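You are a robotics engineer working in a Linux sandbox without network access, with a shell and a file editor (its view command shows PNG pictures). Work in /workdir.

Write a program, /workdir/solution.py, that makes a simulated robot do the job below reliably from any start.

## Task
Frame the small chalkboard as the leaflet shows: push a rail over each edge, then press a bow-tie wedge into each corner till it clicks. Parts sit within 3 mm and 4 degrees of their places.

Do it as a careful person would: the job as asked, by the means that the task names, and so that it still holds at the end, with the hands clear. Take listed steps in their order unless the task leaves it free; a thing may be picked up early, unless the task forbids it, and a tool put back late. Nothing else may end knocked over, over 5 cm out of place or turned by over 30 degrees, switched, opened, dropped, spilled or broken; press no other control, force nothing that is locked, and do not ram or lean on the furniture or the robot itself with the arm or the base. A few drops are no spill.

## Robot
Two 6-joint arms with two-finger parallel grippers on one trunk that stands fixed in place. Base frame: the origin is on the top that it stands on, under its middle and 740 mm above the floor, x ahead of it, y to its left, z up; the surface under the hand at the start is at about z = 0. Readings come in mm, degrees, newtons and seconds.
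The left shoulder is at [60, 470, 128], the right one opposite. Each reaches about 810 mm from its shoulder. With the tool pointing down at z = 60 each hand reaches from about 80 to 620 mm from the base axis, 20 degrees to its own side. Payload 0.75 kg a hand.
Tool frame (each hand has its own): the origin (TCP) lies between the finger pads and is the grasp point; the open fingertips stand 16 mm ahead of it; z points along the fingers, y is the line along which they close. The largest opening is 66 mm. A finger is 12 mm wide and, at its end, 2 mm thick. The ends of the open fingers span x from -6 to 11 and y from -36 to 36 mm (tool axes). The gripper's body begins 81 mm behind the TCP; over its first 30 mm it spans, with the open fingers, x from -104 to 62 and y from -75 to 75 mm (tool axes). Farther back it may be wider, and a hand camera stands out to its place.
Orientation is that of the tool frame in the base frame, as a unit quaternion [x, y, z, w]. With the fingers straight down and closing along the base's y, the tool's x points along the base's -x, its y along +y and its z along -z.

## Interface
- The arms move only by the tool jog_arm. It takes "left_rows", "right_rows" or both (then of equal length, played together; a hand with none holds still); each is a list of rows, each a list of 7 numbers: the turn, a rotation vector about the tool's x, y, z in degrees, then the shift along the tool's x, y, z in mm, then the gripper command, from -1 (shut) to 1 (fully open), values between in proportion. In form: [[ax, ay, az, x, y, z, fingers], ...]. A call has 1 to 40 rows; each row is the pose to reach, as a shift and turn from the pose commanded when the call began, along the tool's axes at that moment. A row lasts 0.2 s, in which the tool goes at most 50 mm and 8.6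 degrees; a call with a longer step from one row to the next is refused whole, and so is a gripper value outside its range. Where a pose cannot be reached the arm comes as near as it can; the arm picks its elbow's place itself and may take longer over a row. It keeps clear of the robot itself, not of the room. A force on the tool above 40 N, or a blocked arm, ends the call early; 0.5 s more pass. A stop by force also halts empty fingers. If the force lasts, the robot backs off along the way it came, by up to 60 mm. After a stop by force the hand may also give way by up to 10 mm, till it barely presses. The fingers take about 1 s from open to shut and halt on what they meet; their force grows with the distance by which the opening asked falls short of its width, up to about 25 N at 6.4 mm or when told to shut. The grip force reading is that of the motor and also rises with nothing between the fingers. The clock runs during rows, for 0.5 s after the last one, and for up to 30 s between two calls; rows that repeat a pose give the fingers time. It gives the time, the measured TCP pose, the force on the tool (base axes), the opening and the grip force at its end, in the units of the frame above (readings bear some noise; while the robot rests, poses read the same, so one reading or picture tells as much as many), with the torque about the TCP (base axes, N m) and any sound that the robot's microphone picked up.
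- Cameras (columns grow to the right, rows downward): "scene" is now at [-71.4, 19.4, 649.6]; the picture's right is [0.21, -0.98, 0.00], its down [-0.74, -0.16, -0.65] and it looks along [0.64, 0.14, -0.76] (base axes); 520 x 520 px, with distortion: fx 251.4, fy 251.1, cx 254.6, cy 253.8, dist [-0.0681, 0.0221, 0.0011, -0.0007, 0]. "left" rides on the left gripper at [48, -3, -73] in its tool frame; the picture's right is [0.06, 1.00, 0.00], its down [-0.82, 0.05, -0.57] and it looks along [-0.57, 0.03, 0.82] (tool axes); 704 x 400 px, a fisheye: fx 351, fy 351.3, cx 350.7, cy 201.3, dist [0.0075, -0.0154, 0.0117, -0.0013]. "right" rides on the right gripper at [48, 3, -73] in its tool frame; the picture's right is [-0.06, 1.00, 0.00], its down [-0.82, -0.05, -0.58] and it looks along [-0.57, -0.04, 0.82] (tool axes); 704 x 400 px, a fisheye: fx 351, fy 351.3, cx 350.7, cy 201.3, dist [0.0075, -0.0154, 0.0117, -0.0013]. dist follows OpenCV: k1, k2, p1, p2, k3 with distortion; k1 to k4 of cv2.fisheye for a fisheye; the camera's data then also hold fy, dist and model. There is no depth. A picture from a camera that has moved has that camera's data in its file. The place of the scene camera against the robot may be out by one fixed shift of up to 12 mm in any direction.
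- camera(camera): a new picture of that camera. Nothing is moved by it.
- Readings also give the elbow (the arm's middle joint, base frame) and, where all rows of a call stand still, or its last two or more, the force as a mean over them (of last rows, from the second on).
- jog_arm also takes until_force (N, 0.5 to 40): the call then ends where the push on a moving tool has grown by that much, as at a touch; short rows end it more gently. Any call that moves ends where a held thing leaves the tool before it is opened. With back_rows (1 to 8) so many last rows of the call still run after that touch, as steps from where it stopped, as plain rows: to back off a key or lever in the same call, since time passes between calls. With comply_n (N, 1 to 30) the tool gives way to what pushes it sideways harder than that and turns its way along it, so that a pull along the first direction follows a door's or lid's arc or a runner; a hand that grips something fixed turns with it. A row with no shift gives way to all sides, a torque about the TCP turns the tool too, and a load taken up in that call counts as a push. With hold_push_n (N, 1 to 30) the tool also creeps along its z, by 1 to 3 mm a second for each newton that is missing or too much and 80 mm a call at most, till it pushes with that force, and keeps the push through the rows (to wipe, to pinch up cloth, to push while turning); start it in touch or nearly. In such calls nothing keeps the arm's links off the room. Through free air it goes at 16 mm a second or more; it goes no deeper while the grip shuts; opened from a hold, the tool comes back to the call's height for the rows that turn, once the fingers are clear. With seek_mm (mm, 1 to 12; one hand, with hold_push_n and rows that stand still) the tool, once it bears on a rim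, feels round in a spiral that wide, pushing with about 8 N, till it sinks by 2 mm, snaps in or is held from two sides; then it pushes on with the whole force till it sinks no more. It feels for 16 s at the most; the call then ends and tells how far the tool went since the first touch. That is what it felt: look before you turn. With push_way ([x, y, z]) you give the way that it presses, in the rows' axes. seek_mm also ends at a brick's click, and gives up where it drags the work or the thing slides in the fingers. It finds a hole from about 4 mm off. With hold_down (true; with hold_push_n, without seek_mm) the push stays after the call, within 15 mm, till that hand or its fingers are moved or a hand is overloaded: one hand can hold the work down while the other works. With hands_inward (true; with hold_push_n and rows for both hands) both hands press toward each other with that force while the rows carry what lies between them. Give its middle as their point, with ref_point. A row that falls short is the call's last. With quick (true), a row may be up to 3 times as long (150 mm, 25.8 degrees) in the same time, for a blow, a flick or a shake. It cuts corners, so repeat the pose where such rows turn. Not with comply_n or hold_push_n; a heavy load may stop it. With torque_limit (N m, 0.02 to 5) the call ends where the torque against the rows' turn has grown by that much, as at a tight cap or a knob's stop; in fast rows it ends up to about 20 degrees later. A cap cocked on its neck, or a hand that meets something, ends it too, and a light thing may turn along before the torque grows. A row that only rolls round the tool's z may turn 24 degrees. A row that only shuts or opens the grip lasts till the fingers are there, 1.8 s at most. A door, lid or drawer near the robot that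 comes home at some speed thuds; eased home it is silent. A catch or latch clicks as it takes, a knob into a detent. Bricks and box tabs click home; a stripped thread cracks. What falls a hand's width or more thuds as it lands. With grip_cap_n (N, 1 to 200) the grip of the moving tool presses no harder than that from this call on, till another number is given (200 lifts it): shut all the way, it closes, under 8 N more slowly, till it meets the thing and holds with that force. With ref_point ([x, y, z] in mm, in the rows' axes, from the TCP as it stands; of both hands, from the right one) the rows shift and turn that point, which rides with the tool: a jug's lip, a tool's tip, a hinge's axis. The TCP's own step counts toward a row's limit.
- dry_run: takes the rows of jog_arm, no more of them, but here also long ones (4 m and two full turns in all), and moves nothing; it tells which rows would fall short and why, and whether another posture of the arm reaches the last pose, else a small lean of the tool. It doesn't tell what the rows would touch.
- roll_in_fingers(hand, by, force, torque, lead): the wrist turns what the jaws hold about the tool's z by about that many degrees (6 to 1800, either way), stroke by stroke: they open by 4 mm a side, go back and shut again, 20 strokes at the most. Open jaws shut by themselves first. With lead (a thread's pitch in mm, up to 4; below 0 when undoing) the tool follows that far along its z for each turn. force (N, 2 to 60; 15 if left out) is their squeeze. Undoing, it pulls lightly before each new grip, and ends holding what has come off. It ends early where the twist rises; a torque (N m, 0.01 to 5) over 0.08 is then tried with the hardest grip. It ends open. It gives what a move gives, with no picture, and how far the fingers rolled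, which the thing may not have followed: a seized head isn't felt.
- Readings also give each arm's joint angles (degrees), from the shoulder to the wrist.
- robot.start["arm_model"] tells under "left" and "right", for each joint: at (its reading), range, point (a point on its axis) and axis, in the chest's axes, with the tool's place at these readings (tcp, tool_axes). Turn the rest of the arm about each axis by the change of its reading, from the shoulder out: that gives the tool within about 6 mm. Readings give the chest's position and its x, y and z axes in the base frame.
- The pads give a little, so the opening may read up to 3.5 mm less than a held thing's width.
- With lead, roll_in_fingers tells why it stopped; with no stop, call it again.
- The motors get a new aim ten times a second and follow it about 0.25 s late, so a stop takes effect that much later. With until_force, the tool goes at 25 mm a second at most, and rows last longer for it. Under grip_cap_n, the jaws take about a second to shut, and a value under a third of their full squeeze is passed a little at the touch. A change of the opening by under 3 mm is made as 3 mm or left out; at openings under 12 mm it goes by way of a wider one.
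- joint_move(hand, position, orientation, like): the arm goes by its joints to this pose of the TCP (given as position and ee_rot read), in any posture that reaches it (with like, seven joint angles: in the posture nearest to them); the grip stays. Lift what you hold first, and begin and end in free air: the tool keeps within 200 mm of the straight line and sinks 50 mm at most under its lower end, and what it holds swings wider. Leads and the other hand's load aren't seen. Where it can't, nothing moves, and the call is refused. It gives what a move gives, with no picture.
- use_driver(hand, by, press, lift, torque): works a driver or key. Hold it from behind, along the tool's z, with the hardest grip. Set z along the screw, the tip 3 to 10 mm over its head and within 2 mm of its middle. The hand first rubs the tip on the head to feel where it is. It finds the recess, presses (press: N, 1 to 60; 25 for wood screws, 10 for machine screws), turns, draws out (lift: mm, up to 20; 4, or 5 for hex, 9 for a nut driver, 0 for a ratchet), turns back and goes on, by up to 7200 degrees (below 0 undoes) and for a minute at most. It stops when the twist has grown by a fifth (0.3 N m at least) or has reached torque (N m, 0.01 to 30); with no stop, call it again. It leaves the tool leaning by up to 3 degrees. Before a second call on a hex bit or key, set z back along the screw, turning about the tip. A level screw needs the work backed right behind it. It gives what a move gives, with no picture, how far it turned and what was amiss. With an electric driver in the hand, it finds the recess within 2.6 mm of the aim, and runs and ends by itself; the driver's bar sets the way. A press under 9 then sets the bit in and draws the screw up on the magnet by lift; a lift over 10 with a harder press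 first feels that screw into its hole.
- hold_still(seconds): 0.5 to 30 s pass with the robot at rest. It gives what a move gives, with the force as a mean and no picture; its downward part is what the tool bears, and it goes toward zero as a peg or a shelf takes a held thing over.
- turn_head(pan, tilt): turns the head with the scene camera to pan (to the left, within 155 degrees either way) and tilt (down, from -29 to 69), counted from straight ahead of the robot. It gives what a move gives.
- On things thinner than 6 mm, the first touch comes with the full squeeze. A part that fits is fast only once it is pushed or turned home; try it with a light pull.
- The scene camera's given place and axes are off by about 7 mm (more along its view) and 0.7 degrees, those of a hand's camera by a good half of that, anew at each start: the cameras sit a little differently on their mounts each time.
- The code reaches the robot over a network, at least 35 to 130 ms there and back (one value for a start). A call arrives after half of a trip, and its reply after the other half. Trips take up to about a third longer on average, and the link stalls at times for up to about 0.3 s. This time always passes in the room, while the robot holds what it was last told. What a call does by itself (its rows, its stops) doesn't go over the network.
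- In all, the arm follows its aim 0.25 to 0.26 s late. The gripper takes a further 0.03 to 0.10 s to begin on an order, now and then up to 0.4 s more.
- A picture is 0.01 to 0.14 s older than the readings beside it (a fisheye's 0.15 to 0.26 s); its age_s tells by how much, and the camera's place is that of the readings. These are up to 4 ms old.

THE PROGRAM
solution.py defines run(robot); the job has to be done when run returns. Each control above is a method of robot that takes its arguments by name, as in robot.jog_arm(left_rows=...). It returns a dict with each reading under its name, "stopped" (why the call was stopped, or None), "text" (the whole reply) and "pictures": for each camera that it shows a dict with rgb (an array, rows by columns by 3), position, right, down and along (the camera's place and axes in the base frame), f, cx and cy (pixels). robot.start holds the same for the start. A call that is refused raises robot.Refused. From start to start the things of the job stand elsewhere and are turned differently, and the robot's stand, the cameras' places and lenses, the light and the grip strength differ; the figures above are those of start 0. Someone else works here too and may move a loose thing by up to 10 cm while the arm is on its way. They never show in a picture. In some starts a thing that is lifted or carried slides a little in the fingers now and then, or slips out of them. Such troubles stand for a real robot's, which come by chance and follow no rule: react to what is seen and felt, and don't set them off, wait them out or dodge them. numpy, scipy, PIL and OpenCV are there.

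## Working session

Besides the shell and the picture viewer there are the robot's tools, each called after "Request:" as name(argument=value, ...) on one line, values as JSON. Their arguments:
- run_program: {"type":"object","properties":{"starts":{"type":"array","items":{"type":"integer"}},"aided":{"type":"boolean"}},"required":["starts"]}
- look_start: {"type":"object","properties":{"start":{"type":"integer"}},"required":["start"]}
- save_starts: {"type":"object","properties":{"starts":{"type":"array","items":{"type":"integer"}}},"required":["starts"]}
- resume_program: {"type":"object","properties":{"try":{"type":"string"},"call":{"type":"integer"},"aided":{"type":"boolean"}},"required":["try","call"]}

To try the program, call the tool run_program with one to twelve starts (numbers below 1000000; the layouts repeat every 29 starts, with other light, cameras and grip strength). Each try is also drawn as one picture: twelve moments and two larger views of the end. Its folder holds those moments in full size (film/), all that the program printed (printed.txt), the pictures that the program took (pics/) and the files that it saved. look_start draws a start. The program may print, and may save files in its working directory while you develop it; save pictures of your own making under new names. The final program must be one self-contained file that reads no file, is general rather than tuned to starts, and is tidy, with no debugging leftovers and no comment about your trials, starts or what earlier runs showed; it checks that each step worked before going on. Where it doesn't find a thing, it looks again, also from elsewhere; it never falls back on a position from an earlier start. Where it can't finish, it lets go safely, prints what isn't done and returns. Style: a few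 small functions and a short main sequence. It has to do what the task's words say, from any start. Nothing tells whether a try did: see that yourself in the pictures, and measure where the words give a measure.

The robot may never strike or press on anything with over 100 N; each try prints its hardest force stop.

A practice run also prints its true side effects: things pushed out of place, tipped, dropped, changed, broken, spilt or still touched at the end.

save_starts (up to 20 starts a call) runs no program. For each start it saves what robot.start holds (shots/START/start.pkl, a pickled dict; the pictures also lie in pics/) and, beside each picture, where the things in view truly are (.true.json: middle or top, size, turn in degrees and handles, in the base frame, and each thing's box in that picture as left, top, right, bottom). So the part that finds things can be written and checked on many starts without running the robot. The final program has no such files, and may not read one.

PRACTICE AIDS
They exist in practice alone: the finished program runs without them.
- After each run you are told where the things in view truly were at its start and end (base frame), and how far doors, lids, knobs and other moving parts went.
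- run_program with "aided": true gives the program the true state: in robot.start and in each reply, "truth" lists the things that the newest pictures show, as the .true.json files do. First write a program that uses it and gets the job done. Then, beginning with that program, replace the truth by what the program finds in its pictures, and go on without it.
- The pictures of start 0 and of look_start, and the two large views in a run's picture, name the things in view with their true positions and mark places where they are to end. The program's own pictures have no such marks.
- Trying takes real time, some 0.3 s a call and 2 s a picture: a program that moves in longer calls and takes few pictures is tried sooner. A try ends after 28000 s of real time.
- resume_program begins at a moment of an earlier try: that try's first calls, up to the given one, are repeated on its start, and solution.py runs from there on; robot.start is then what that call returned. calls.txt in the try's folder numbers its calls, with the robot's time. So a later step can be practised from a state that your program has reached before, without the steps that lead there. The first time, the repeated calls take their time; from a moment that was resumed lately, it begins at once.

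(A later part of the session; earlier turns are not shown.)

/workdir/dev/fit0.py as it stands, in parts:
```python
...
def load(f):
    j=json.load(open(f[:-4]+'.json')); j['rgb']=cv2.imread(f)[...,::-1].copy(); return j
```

View /workdir/dev/m1.png

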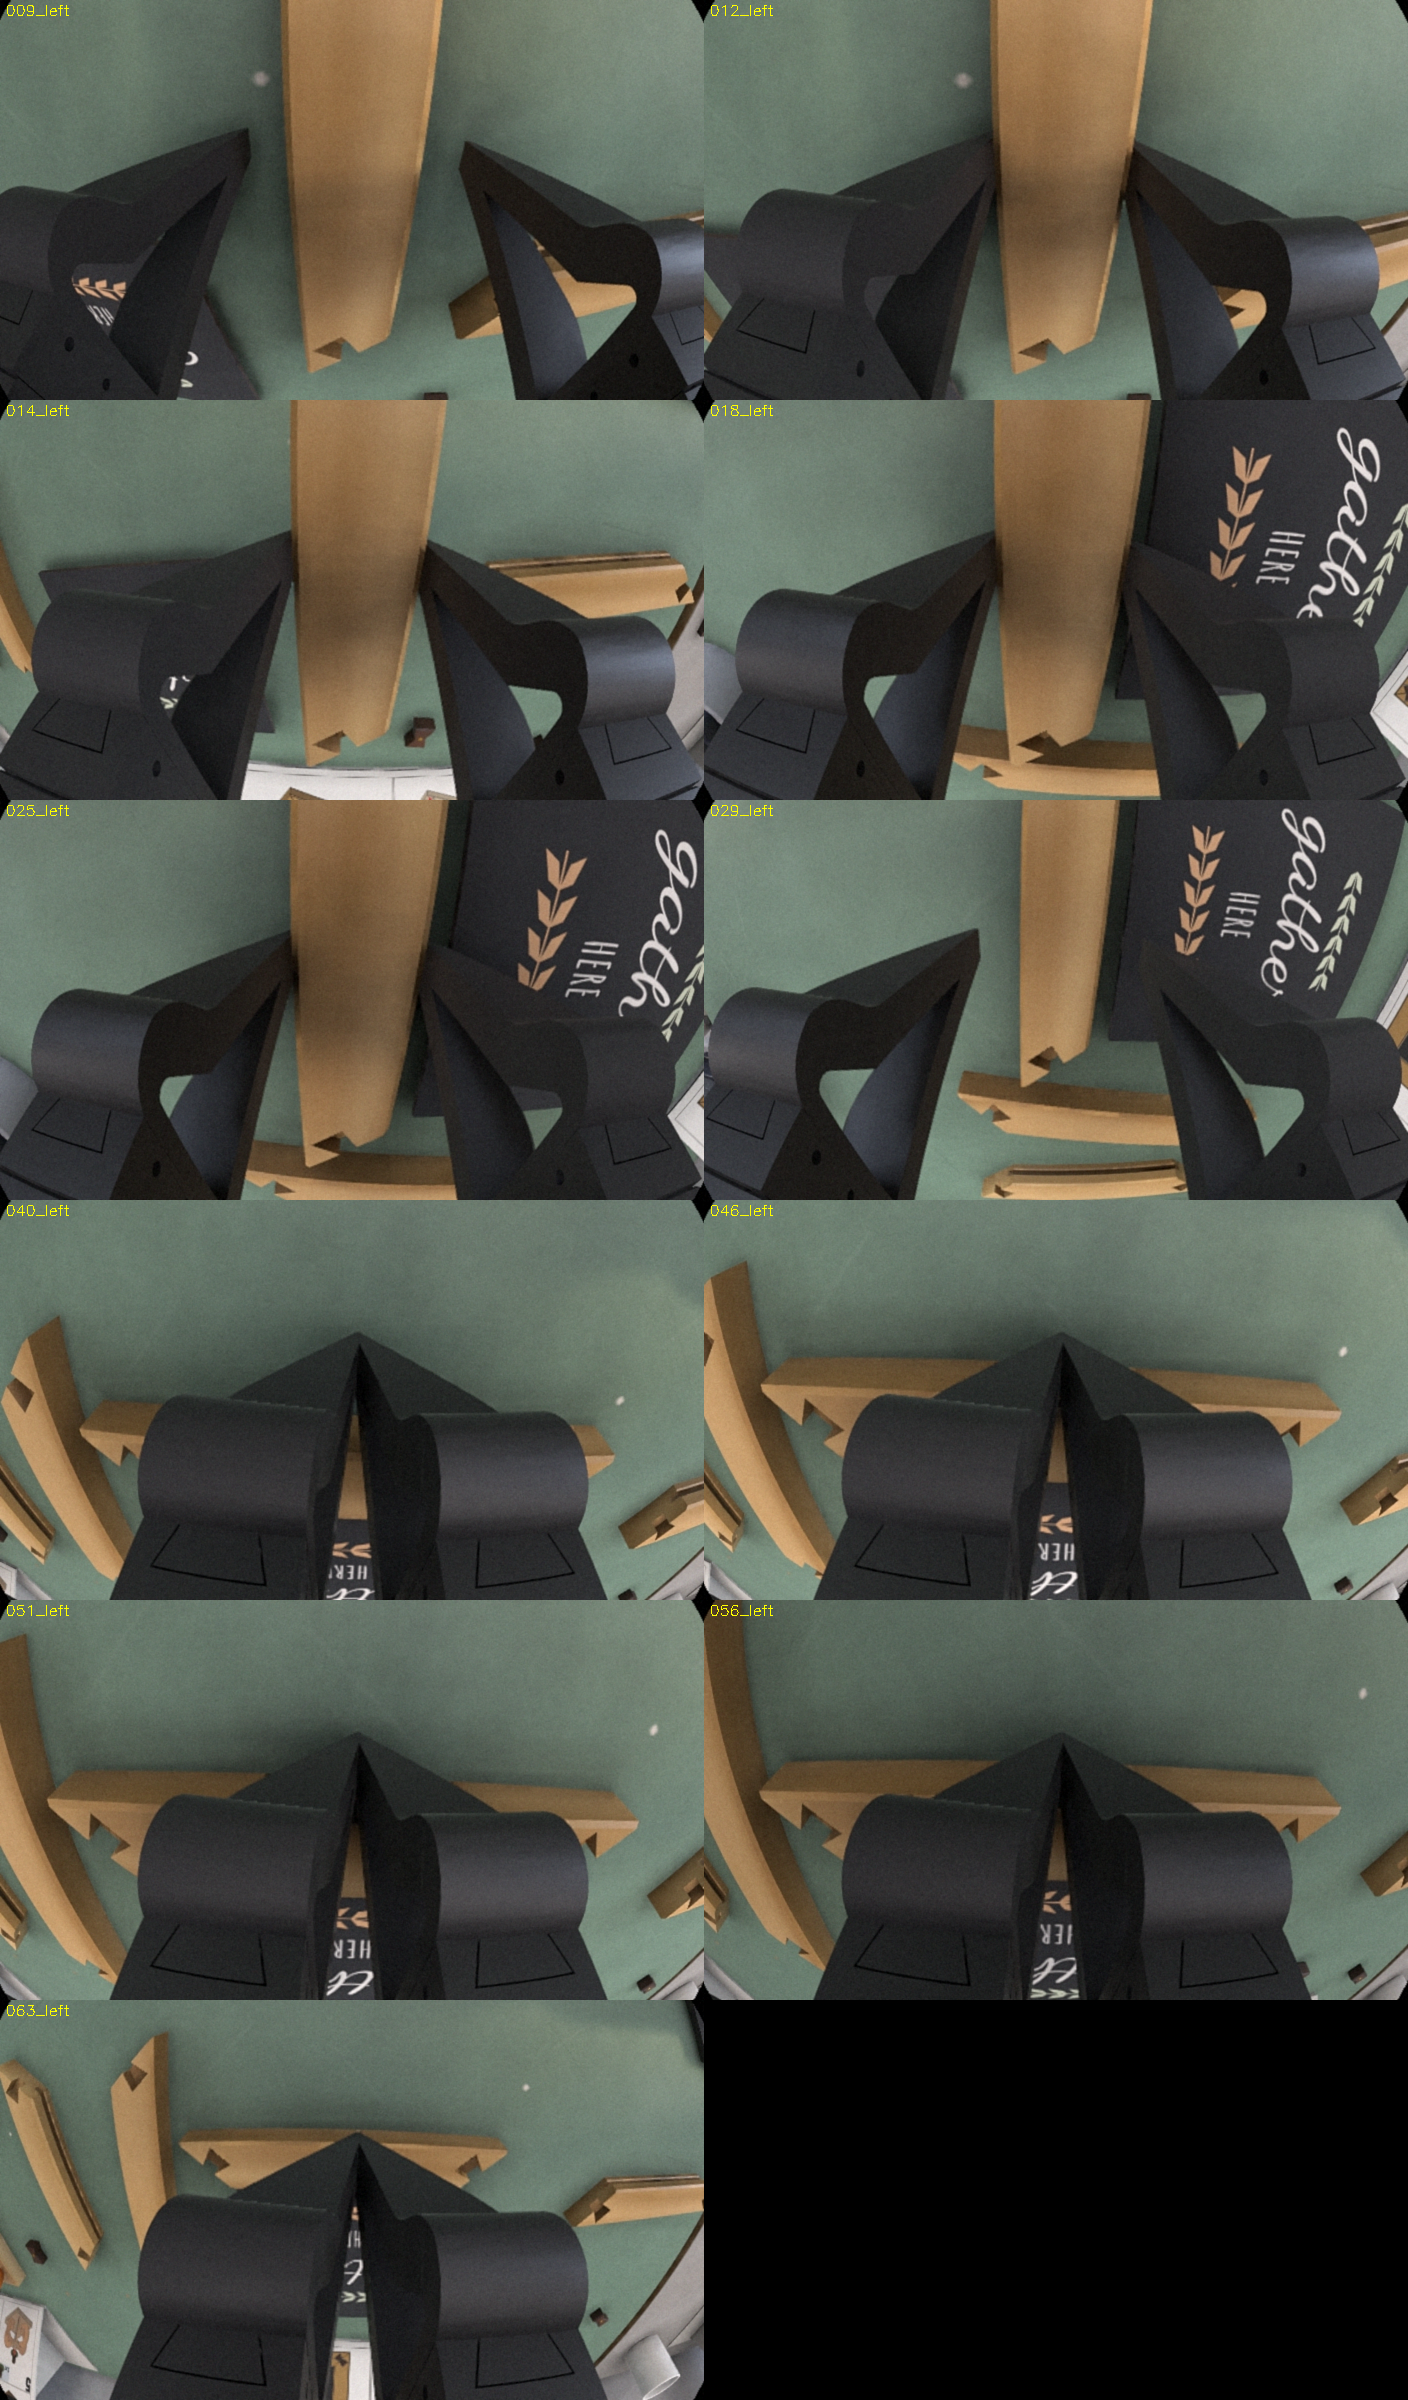

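```bash
cd /workdir; python3 -c "
import cv2,numpy as np
def crop(f,x,y,r,g=1.0):
    i=cv2.imread('runs/004_start2/pics/%s_left.png'%f)[max(0,y-r):y+r,x-r:x+r].astype(float)/255
    i=np.uint8(np.clip(i**0.55*g,0,1)*255); i=cv2.resize(i,None,fx=250/r,fy=250/r,interpolation=cv2.INTER_CUBIC); return np.pad(i,((0,500-i.shape[0]),(0,0),(0,0)))
a=[crop('025',385,140,75),crop('013',378,105,50,1.3),crop('020',460,72,50,1.3),crop('018',425,195,62),crop('018',345,290,50),crop('013',600,90,83)]
cv2.imwrite('dev/m1.png',np.vstack([np.hstack(a[:3]),np.hstack(a[3:])]))
"
```

```text
(no output)
```

View /workdir/dev/m1.png

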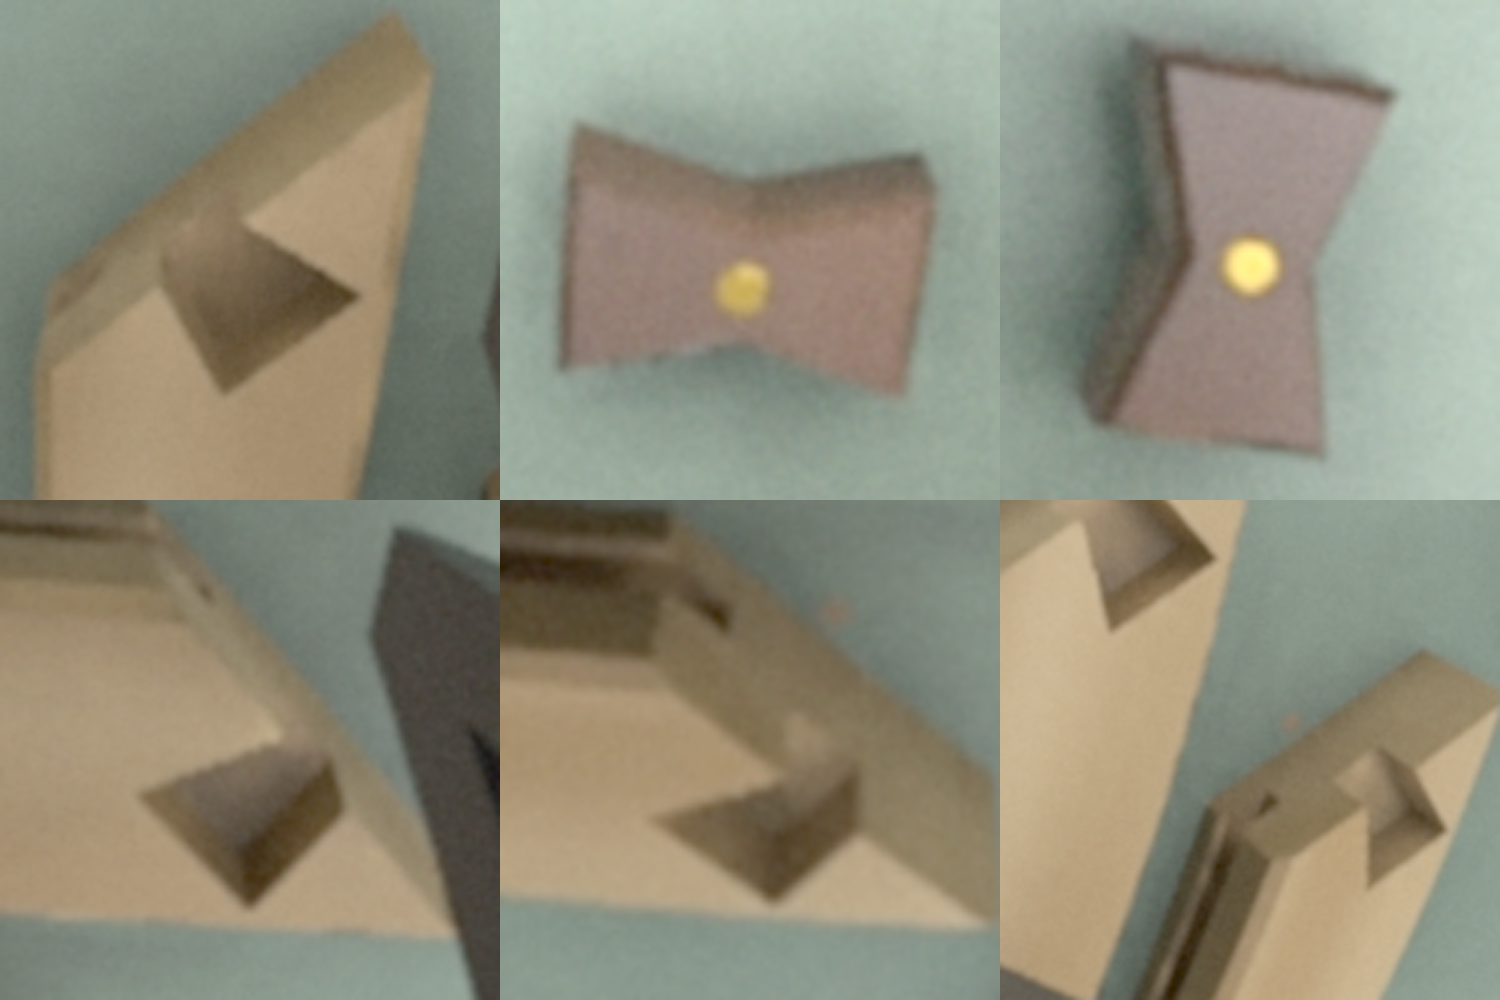

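```bash
cd /workdir/dev; cat > t11.py <<'EOF'
import cv2,json,numpy as np,glob
np.set_printoptions(precision=2,suppress=True,linewidth=200)
for s in range(29):
    f=f'../shots/{s}/pics/000_scene'
    f=glob.glob(f'../shots/{s}/pics/*scene.png')[0][:-4]
    im=cv2.imread(f+'.png')[...,::-1].astype(np.float32)+4; T=json.load(open(f+'.true.json'))['things']
    F=np.dstack([np.log(im[...,0]/im[...,1]),np.log(im[...,2]/im[...,1]),np.log(im[...,1])])
    m=(F[...,0]<-.1)&(F[...,1]<0)&(im[...,1]>50); m0=np.median(F[m],0); F=F-m0
    out={}
    for t in T:
        l,u,r,b=t['box']; x,y=(l+r)//2,(u+b)//2; n=t['name'].split()[-1]
        if n in('rail','wedge','chalkboard') and 3<x<516:
            k=2 if n!='chalkboard' else 14
            out.setdefault(n,[]).append(np.median(F[y-k:y+k+1,x-k:x+k+1].reshape(-1,3),0))
    print(s,m0,'sd',F[m].std(0),*[f'{n[:4]} {np.median(v,0)}' for n,v in out.items()])
EOF
python3 t11.py
cat > t12.py <<'EOF'
import json,glob,numpy as np
for s in range(29):
    T={}
    for f in glob.glob(f'../shots/{s}/pics/*.true.json'):
        for t in json.load(open(f))['things']: T[(t['name'],*t['centre'])]=t
    T=list(T.values()); B=[t for t in T if 'chalk' in t['name']][0]['centre']; Lf=[t for t in T if t['name']=='frame leaflet'][0]
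    d=lambda c,sd:round(np.hypot(c[0]-60,c[1]-470*sd))
    y=np.radians(Lf['yaw']+90); foot=((Lf['centre'][0]-B[0])*np.cos(y)+(Lf['centre'][1]-B[1])*np.sin(y)-96.5)
    fm=lambda t:'%d,%d,%d'%(t['centre'][0]-B[0],t['centre'][1]-B[1],t['yaw'])+('' if 215<d(t['centre'],1)<585 else '*L%d'%d(t['centre'],1) if d(t['centre'],1)<=215 else '*R%d'%d(t['centre'],-1))
    print(s,'B%d,%d'%(B[0],B[1]),'foot %d y%d a%d'%(foot,Lf['centre'][1]-B[1],Lf['yaw']+90),'R',*[fm(t) for t in T if 'rail' in t['name'] and 'grooved' in t['name']],'W',*[fm(t) for t in T if 'wedge' in t['name']])
EOF
python3 t12.py
```

```text
0 [-0.14 -0.12  4.74] sd [0.02 0.01 0.13] rail [ 0.41 -0.27  0.07] wedg [ 0.33 -0.07 -0.83] chal [ 0.18  0.13 -0.73]
1 [-0.17 -0.12  4.91] sd [0.02 0.02 0.14] rail [ 0.38 -0.25  0.17] wedg [ 0.36 -0.13 -0.92] chal [ 0.17  0.14 -0.7 ]
2 [-0.24 -0.09  4.87] sd [0.03 0.02 0.16] rail [ 0.39 -0.27  0.13] wedg [ 0.29 -0.08 -0.82] chal [ 0.17  0.14 -0.69]
3 [-0.23 -0.05  4.63] sd [0.02 0.02 0.13] rail [ 0.41 -0.27  0.14] wedg [ 0.37 -0.07 -0.59] chal [ 0.17  0.14 -0.68]
4 [-0.2  -0.13  4.76] sd [0.02 0.02 0.16] rail [ 0.38 -0.26  0.13] wedg [ 0.37 -0.07 -0.65] chal [ 0.17  0.13 -0.65]
5 [-0.22 -0.1   4.53] sd [0.02 0.02 0.14] rail [ 0.41 -0.27  0.16] wedg [ 0.31 -0.09 -0.88]
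6 [-0.16 -0.15  4.68] sd [0.02 0.03 0.19] rail [ 0.4  -0.28  0.07] wedg [ 0.33 -0.07 -0.89] chal [ 0.16  0.15 -0.79]
7 [-0.15 -0.12  4.65] sd [0.02 0.02 0.15] rail [ 0.39 -0.26  0.08] wedg [ 0.35 -0.08 -0.88] chal [ 0.15  0.13 -0.7 ]
8 [-0.2  -0.12  4.73] sd [0.02 0.02 0.15] rail [ 0.39 -0.27  0.12] wedg [ 0.38 -0.11 -0.84] chal [ 0.17  0.13 -0.78]
9 [-0.15 -0.12  4.48] sd [0.02 0.02 0.15] rail [ 0.4  -0.28  0.14] wedg [ 0.39 -0.09 -0.67]
10 [-0.19 -0.11  4.68] sd [0.02 0.02 0.14] rail [ 0.4  -0.26  0.11] wedg [ 0.31 -0.08 -0.81] chal [ 0.17  0.12 -0.67]
11 [-0.23 -0.11  4.93] sd [0.02 0.02 0.16] rail [ 0.4  -0.27  0.08] wedg [ 0.36 -0.03 -0.76] chal [ 0.17  0.13 -0.75]
12 [-0.22 -0.06  4.68] sd [0.02 0.02 0.14] rail [ 0.39 -0.25  0.18] wedg [ 0.3  -0.04 -0.74] chal [ 0.16  0.14 -0.71]
13 [-0.14 -0.15  4.65] sd [0.02 0.02 0.13] rail [ 0.41 -0.28  0.07] wedg [ 0.35 -0.09 -0.76] chal [ 0.18  0.12 -0.63]
0 B360,125 foot 144 y77 a-3 R -62,298,96 -64,-153,172 -68,-259,3*R408 -115,147,-3 W 131,336,8 84,199,124 -131,-352,-60*R296 39,-367,-50*R409
1 B360,125 foot 151 y29 a-1 R 8,264,2 -11,-156,23 162,-361,-177*R518 -46,188,-170 W 28,350,108 228,360,20 -177,-346,93*R278 10,-327,-111*R410
2 B260,125 foot 144 y-50 a-5 R 26,243,180 -66,-186,-3 -52,-276,1*R352 0,185,180 W 98,304,-5 -38,126,-136 10,-397,-18*R289 121,-373,147*R390
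3 B310,175 foot 152 y17 a1 R 13,252,176 -33,-198,-13 99,-335,161*R467 -100,145,-175*L212 W -108,370,-5*L161 15,315,12 -120,-49,161 105,-115,48
4 B360,125 foot 141 y-100 a1 R 71,288,163 2,-161,-9*R529 12,-240,-5*R473 -14,152,-164 W -82,295,173 -24,385,1 39,-347,59*R420 -186,-270,5*R344Traceback (most recent call last):
  File "/workdir/dev/t11.py", line 11, in <module>
    l,u,r,b=t['box']; x,y=(l+r)//2,(u+b)//2; n=t['name'].split()[-1]
            ~^^^^^^^
KeyError: 'box'
Traceback (most recent call last):
  File "/workdir/dev/t12.py", line 6, in <module>
    T=list(T.values()); B=[t for t in T if 'chalk' in t['name']][0]['centre']; Lf=[t for t in T if t['name']=='frame leaflet'][0]
                          ~~~~~~~~~~~~~~~~~~~~~~~~~~~~~~~~~~~~~~^^^
IndexError: list index out of range
```

```bash
cd /workdir/dev; cat lay2.py | head -30; sed -i "s/T=list(T.values()); B=/T=list(T.values())\n    if not any('chalk' in t['name'] for t in T): T.append(dict(name='chalk',centre=[360,125])); print('(board hidden)',end='')\n    B=/" t12.py; sed -i "s/for s in range(29)/for s in range(5,29)/" t12.py; python3 t12.py
```

```text
import json,pickle,numpy as np
for s in range(29):
    d=pickle.load(open(f'shots/{s}/start.pkl','rb'))
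    th={}
    for c in ['scene','left','right']:
        for t in json.load(open(f'shots/{s}/pics/000_{c}.true.json'))['things']:
            th[(t['name'],tuple(t['centre']))]=t
    f=lambda w:[(int(t['centre'][0]),int(t['centre'][1]),int(t['yaw'])) for k,t in sorted(th.items()) if w in k[0]]
    if s>=15: print(s,'B',f('chalk'),'Lf',f('frame leaf'),'R',f('rail'),'W',f('wedge'))
(board hidden)5 B360,125 foot 133 y120 a-4 R -76,334,-162 -139,-115,160 -35,-222,-1*R458 -19,222,-9 W 8,461,-20 151,413,156 -104,-306,47*R349 172,-258,-122*R580
6 B260,125 foot 147 y-10 a1 R 103,269,-15 -1,-205,168*R438 -53,-319,14*R313 -54,175,0 W 145,385,38 89,140,173 226,-285,76*R527 92,-128,0
7 B360,125 foot 162 y0 a0 R 11,265,-172 128,-63,-89*R683 28,-258,5*R470 -210,56,163 W -109,376,103*L193 168,261,-70 -104,-321,103*R337 -60,-163,-145
8 B360,125 foot 154 y6 a-1 R 77,260,-180 -17,-203,2*R483 -64,-315,29*R366 7,204,-179 W -138,-1,5 98,139,75 126,-341,-161*R496 -197,-76,40
(board hidden)Traceback (most recent call last):
  File "/workdir/dev/t12.py", line 8, in <module>
    B=[t for t in T if 'chalk' in t['name']][0]['centre']; Lf=[t for t in T if t['name']=='frame leaflet'][0]
                                                              ~~~~~~~~~~~~~~~~~~~~~~~~~~~~~~~~~~~~~~~~~~~~^^^
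IndexError: list index out of range
```

```bash
cd /workdir/dev; sed -i "s/Lf=\[t for t in T if t\['name'\]=='frame leaflet'\]\[0\]/Lf=([t for t in T if t['name']=='frame leaflet']+[dict(centre=[0,0],yaw=0)])[0]/; s/range(5,29)/range(9,29)/" t12.py; python3 t12.py
```

```text
(board hidden)9 B360,125 foot -221 y-125 a90 R -57,320,-52 -104,-186,-3 -155,-255,1*R370 -100,185,180 W -43,117,-80 -249,37,-146 -215,-47,-76 -41,-356,175*R352
10 B360,125 foot 162 y0 a0 R -11,247,179 -42,-132,8 -93,-253,21*R400 -69,148,176 W -50,323,104 189,357,7 108,-315,50*R495 -83,-347,29*R330
11 B360,125 foot 136 y-11 a3 R -80,214,-173 -57,-158,163 -1,-251,-1*R456 -93,143,1 W -67,300,-18 -138,297,-142*L169 -226,-326,55*R279 60,-325,-12*R450
12 B360,125 foot 147 y57 a-4 R -29,298,174 -51,-128,3 68,-223,-11*R523 -218,115,-148 W -81,370,14 165,355,123 148,-330,7*R521 -17,-372,-158*R360
13 B360,125 foot 129 y60 a0 R -47,267,-167 -45,-149,161 86,-240,-1*R524 -111,177,175 W -178,15,0 123,337,-104 -73,-264,161*R401 20,-330,177*R415
14 B360,125 foot 145 y-6 a1 R -60,247,-176 13,-171,2*R527 -76,-244,-2*R416 -62,157,177 W 108,228,3 -169,326,-97*L132 147,-264,157*R556 1,-360,22*R382
15 B310,175 foot 134 y19 a-2 R -18,259,0 -177,-37,79 -125,-252,-27 -34,177,170 W 57,384,114 -113,338,-101*L144 150,-296,63*R531 64,-153,145
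16 B360,125 foot 154 y-6 a1 R 0,255,180 -37,-143,174 21,-246,-10*R474 20,163,-21 W -157,322,95*L145 64,351,-82 -64,-347,-122*R342 206,-252,-173*R611
17 B360,125 foot 138 y59 a-3 R -33,251,177 -53,-128,-173 -22,-232,-16*R457 -24,193,-180 W -181,34,72 -38,321,-35 170,-214,88*R605 -15,-402,-168*R344
18 B360,125 foot 129 y87 a-3 R -12,276,-172 -63,-149,-4 -9,-237,4*R461 -81,149,173 W -29,349,83 91,367,-87 -70,-346,-119*R339 -132,-65,65
19 B260,125 foot 161 y-29 a0 R -39,159,-172 -83,-188,-1 -96,-285,0*R327 -148,0,96 W 77,367,-53 119,121,124 112,-341,61*R402 -19,-375,128*R285
20 B310,175 foot 138 y-48 a-1 R 4,249,-179 -36,-161,-18 8,-265,-5*R459 -46,172,-177 W -31,332,110 116,329,34 178,-301,65*R549 -107,-349,-20*R329
21 B310,125 foot 162 y0 a0 R 12,243,33 29,-203,1*R481 0,-255,0*R422 35,-134,-171 W -156,246,44*L137 39,357,-175 -57,-339,136*R321 7,-398,-124*R324
22 B360,225 foot 162 y0 a0 R 21,242,-164 -52,-169,-169 -69,-291,179 34,390,-24 W 55,113,-175 -13,135,85 -133,-410,80*R330 106,-155,72
23 B360,125 foot 130 y113 a-3 R -66,261,-168 12,-184,-3*R516 88,-281,160*R499 -91,147,-173 W 66,154,-64 7,354,166 23,-118,-19 -147,-351,-63*R288
24 B360,125 foot 145 y-57 a-5 R 42,283,3 -13,-191,6*R496 0,-255,0*R453 -55,145,-169 W -179,274,-176*L140 144,378,61 -119,-323,63*R327 -157,-81,145
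(board hidden)25 B360,125 foot -221 y-125 a90 R 9,271,-170 -48,-207,168*R463 61,-313,-167*R458 17,174,172 W 5,362,109 180,358,111 -117,-102,166 -123,-43,102
26 B360,125 foot 151 y-37 a2 R -27,257,171 -10,-196,-2*R493 -53,-298,9*R386 -48,139,-177 W -177,311,-75*L128 144,373,134 -31,-135,177 102,-126,-164*R618
27 B360,125 foot 159 y-15 a-1 R -47,329,170 -135,-142,10 65,-285,4*R479 10,229,-173 W 35,404,-3 -11,147,-153 208,-347,13*R565 45,-170,141*R547
28 B360,125 foot 144 y55 a1 R -36,247,180 -7,-192,3*R498 -70,-291,-2*R381 10,185,-179 W -116,45,179 -174,331,-105*L127 32,-130,53 76,-334,-169*R458
```

```bash
cd /workdir/dev; python3 -c "
import pickle,json
s=pickle.load(open('../shots/0/start.pkl','rb'))
for j in s['arm_model']['left']['joints'] if 'joints' in s['arm_model']['left'] else [s['arm_model']['left']]: print(j)
print([j['range'] for j in s['arm_model']['right']['joints']])
p=s['pictures']['left']; print({k:v for k,v in p.items() if k!='rgb'})
for n in range(29):
    s=pickle.load(open(f'../shots/{n}/start.pkl','rb')); print(n,s['head pan, tilt'],[round(v) for v in s['pictures']['scene']['position']],[round(v) for v in s['left_position']],[round(v) for v in s['right_position']],round(s['pictures']['scene']['f']),round(s['pictures']['left']['f']),end=' | \n'[:2+2*(n%2)])
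"
cat > t13.py <<'EOF'
import cv2,numpy as np
np.set_printoptions(precision=2,suppress=True,linewidth=200)
def probe(f,pts):
    im=cv2.GaussianBlur(cv2.imread(f)[...,::-1].astype(np.float32),(0,0),1.5)+4
    F=np.dstack([np.log(im[...,0]/im[...,1]),np.log(im[...,2]/im[...,1]),np.log(im[...,1])])
    m=(F[...,0]<-.1)&(F[...,1]<0)&(im[...,1]>50); m0=np.median(F[m],0); print(f,m0)
    for k,(x,y) in pts.items(): print('  ',k,F[y,x]-m0)
probe('../runs/004_start2/pics/013_left.png',dict(wedge=(360,110),wside=(365,90),pin=(376,112),rail=(510,120),rside=(462,130),groove=(452,170),pocket=(575,25),board=(220,60),finger=(200,170),paper=(330,370),shadow=(400,250)))
probe('../runs/004_start2/pics/025_left.png',dict(pocket=(385,155),mitre=(380,110),rail=(380,250),shadow=(440,220)))
probe('../runs/008_start0/pics/014_left.png',dict(wedge=(423,324),rail=(360,100),finger=(200,220),paper=(330,390),board=(150,175)))
EOF
python3 t13.py
```

```text
{'at': [24.68, -15.15, 0.0, 92.59, 0.08, 103.03, 24.53], 'range': [[-175.0, 175.0], [-104.0, 70.0], [0.0, 0.0], [2.0, 178.0], [-175.0, 175.0], [-105.0, 126.0], [-175.0, 175.0]], 'point': [[60.0, 470.0, -48.0], [60.0, 470.0, 0.0], [60.0, 470.0, 0.0], [41.0, 478.7, 305.2], [218.4, 397.2, 348.7], [307.0, 356.5, 370.4], [306.2, 356.7, 265.7]], 'axis': [[0.0, 0.0, -1.0], [0.4175, 0.9087, 0.0], [0.0, 0.0, 0.0], [0.4175, 0.9087, 0.0], [-0.8869, 0.4075, -0.2175], [0.4177, 0.9086, -0.0014], [0.0079, -0.0021, 1.0]], 'slides': [False, False, False, False, False, False, False], 'tcp': [305.5, 356.9, 170.7], 'tool_axes': [[-1.0, 0.0021, 0.0071], [0.0021, 1.0, 0.0021], [-0.0071, 0.0021, -1.0]]}
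../runs/004_start2/pics/013_left.png [-0.18 -0.14  4.64]
   wedge [ 0.44 -0.01 -0.72]
   wside [ 0.37 -0.08 -0.89]
   pin [ 0.43 -0.85 -0.18]
   rail [ 0.36 -0.24  0.27]
   rside [ 0.04 -0.03 -0.73]
   groove [ 0.07 -0.04 -0.73]
   pocket [ 0.49 -0.46 -1.17]
   board [ 0.15  0.17 -0.62]
   finger [ 0.18  0.02 -1.14]
   paper [0.18 0.1  0.58]
   shadow [ 0.    0.   -0.09]
../runs/004_start2/pics/025_left.png [-0.18 -0.14  4.69]
   pocket [ 0.45 -0.35 -0.92]
   mitre [ 0.38 -0.35 -0.51]
   rail [ 0.43 -0.29 -0.07]
   shadow [ 0.03 -0.02 -0.68]
../runs/008_start0/pics/014_left.png [-0.14 -0.12  4.82]
   wedge [ 0.39 -0.06 -1.06]
   rail [ 0.42 -0.3  -0.15]
   finger [ 0.15  0.16 -1.  ]
   paper [0.16 0.11 0.6 ]
   board [ 0.15  0.17 -0.85]Traceback (most recent call last):
  File "<string>", line 5, in <module>
    print([j['range'] for j in s['arm_model']['right']['joints']])
                               ~~~~~~~~~~~~~~~~~~~~~~~^^^^^^^^^^
KeyError: 'joints'
```

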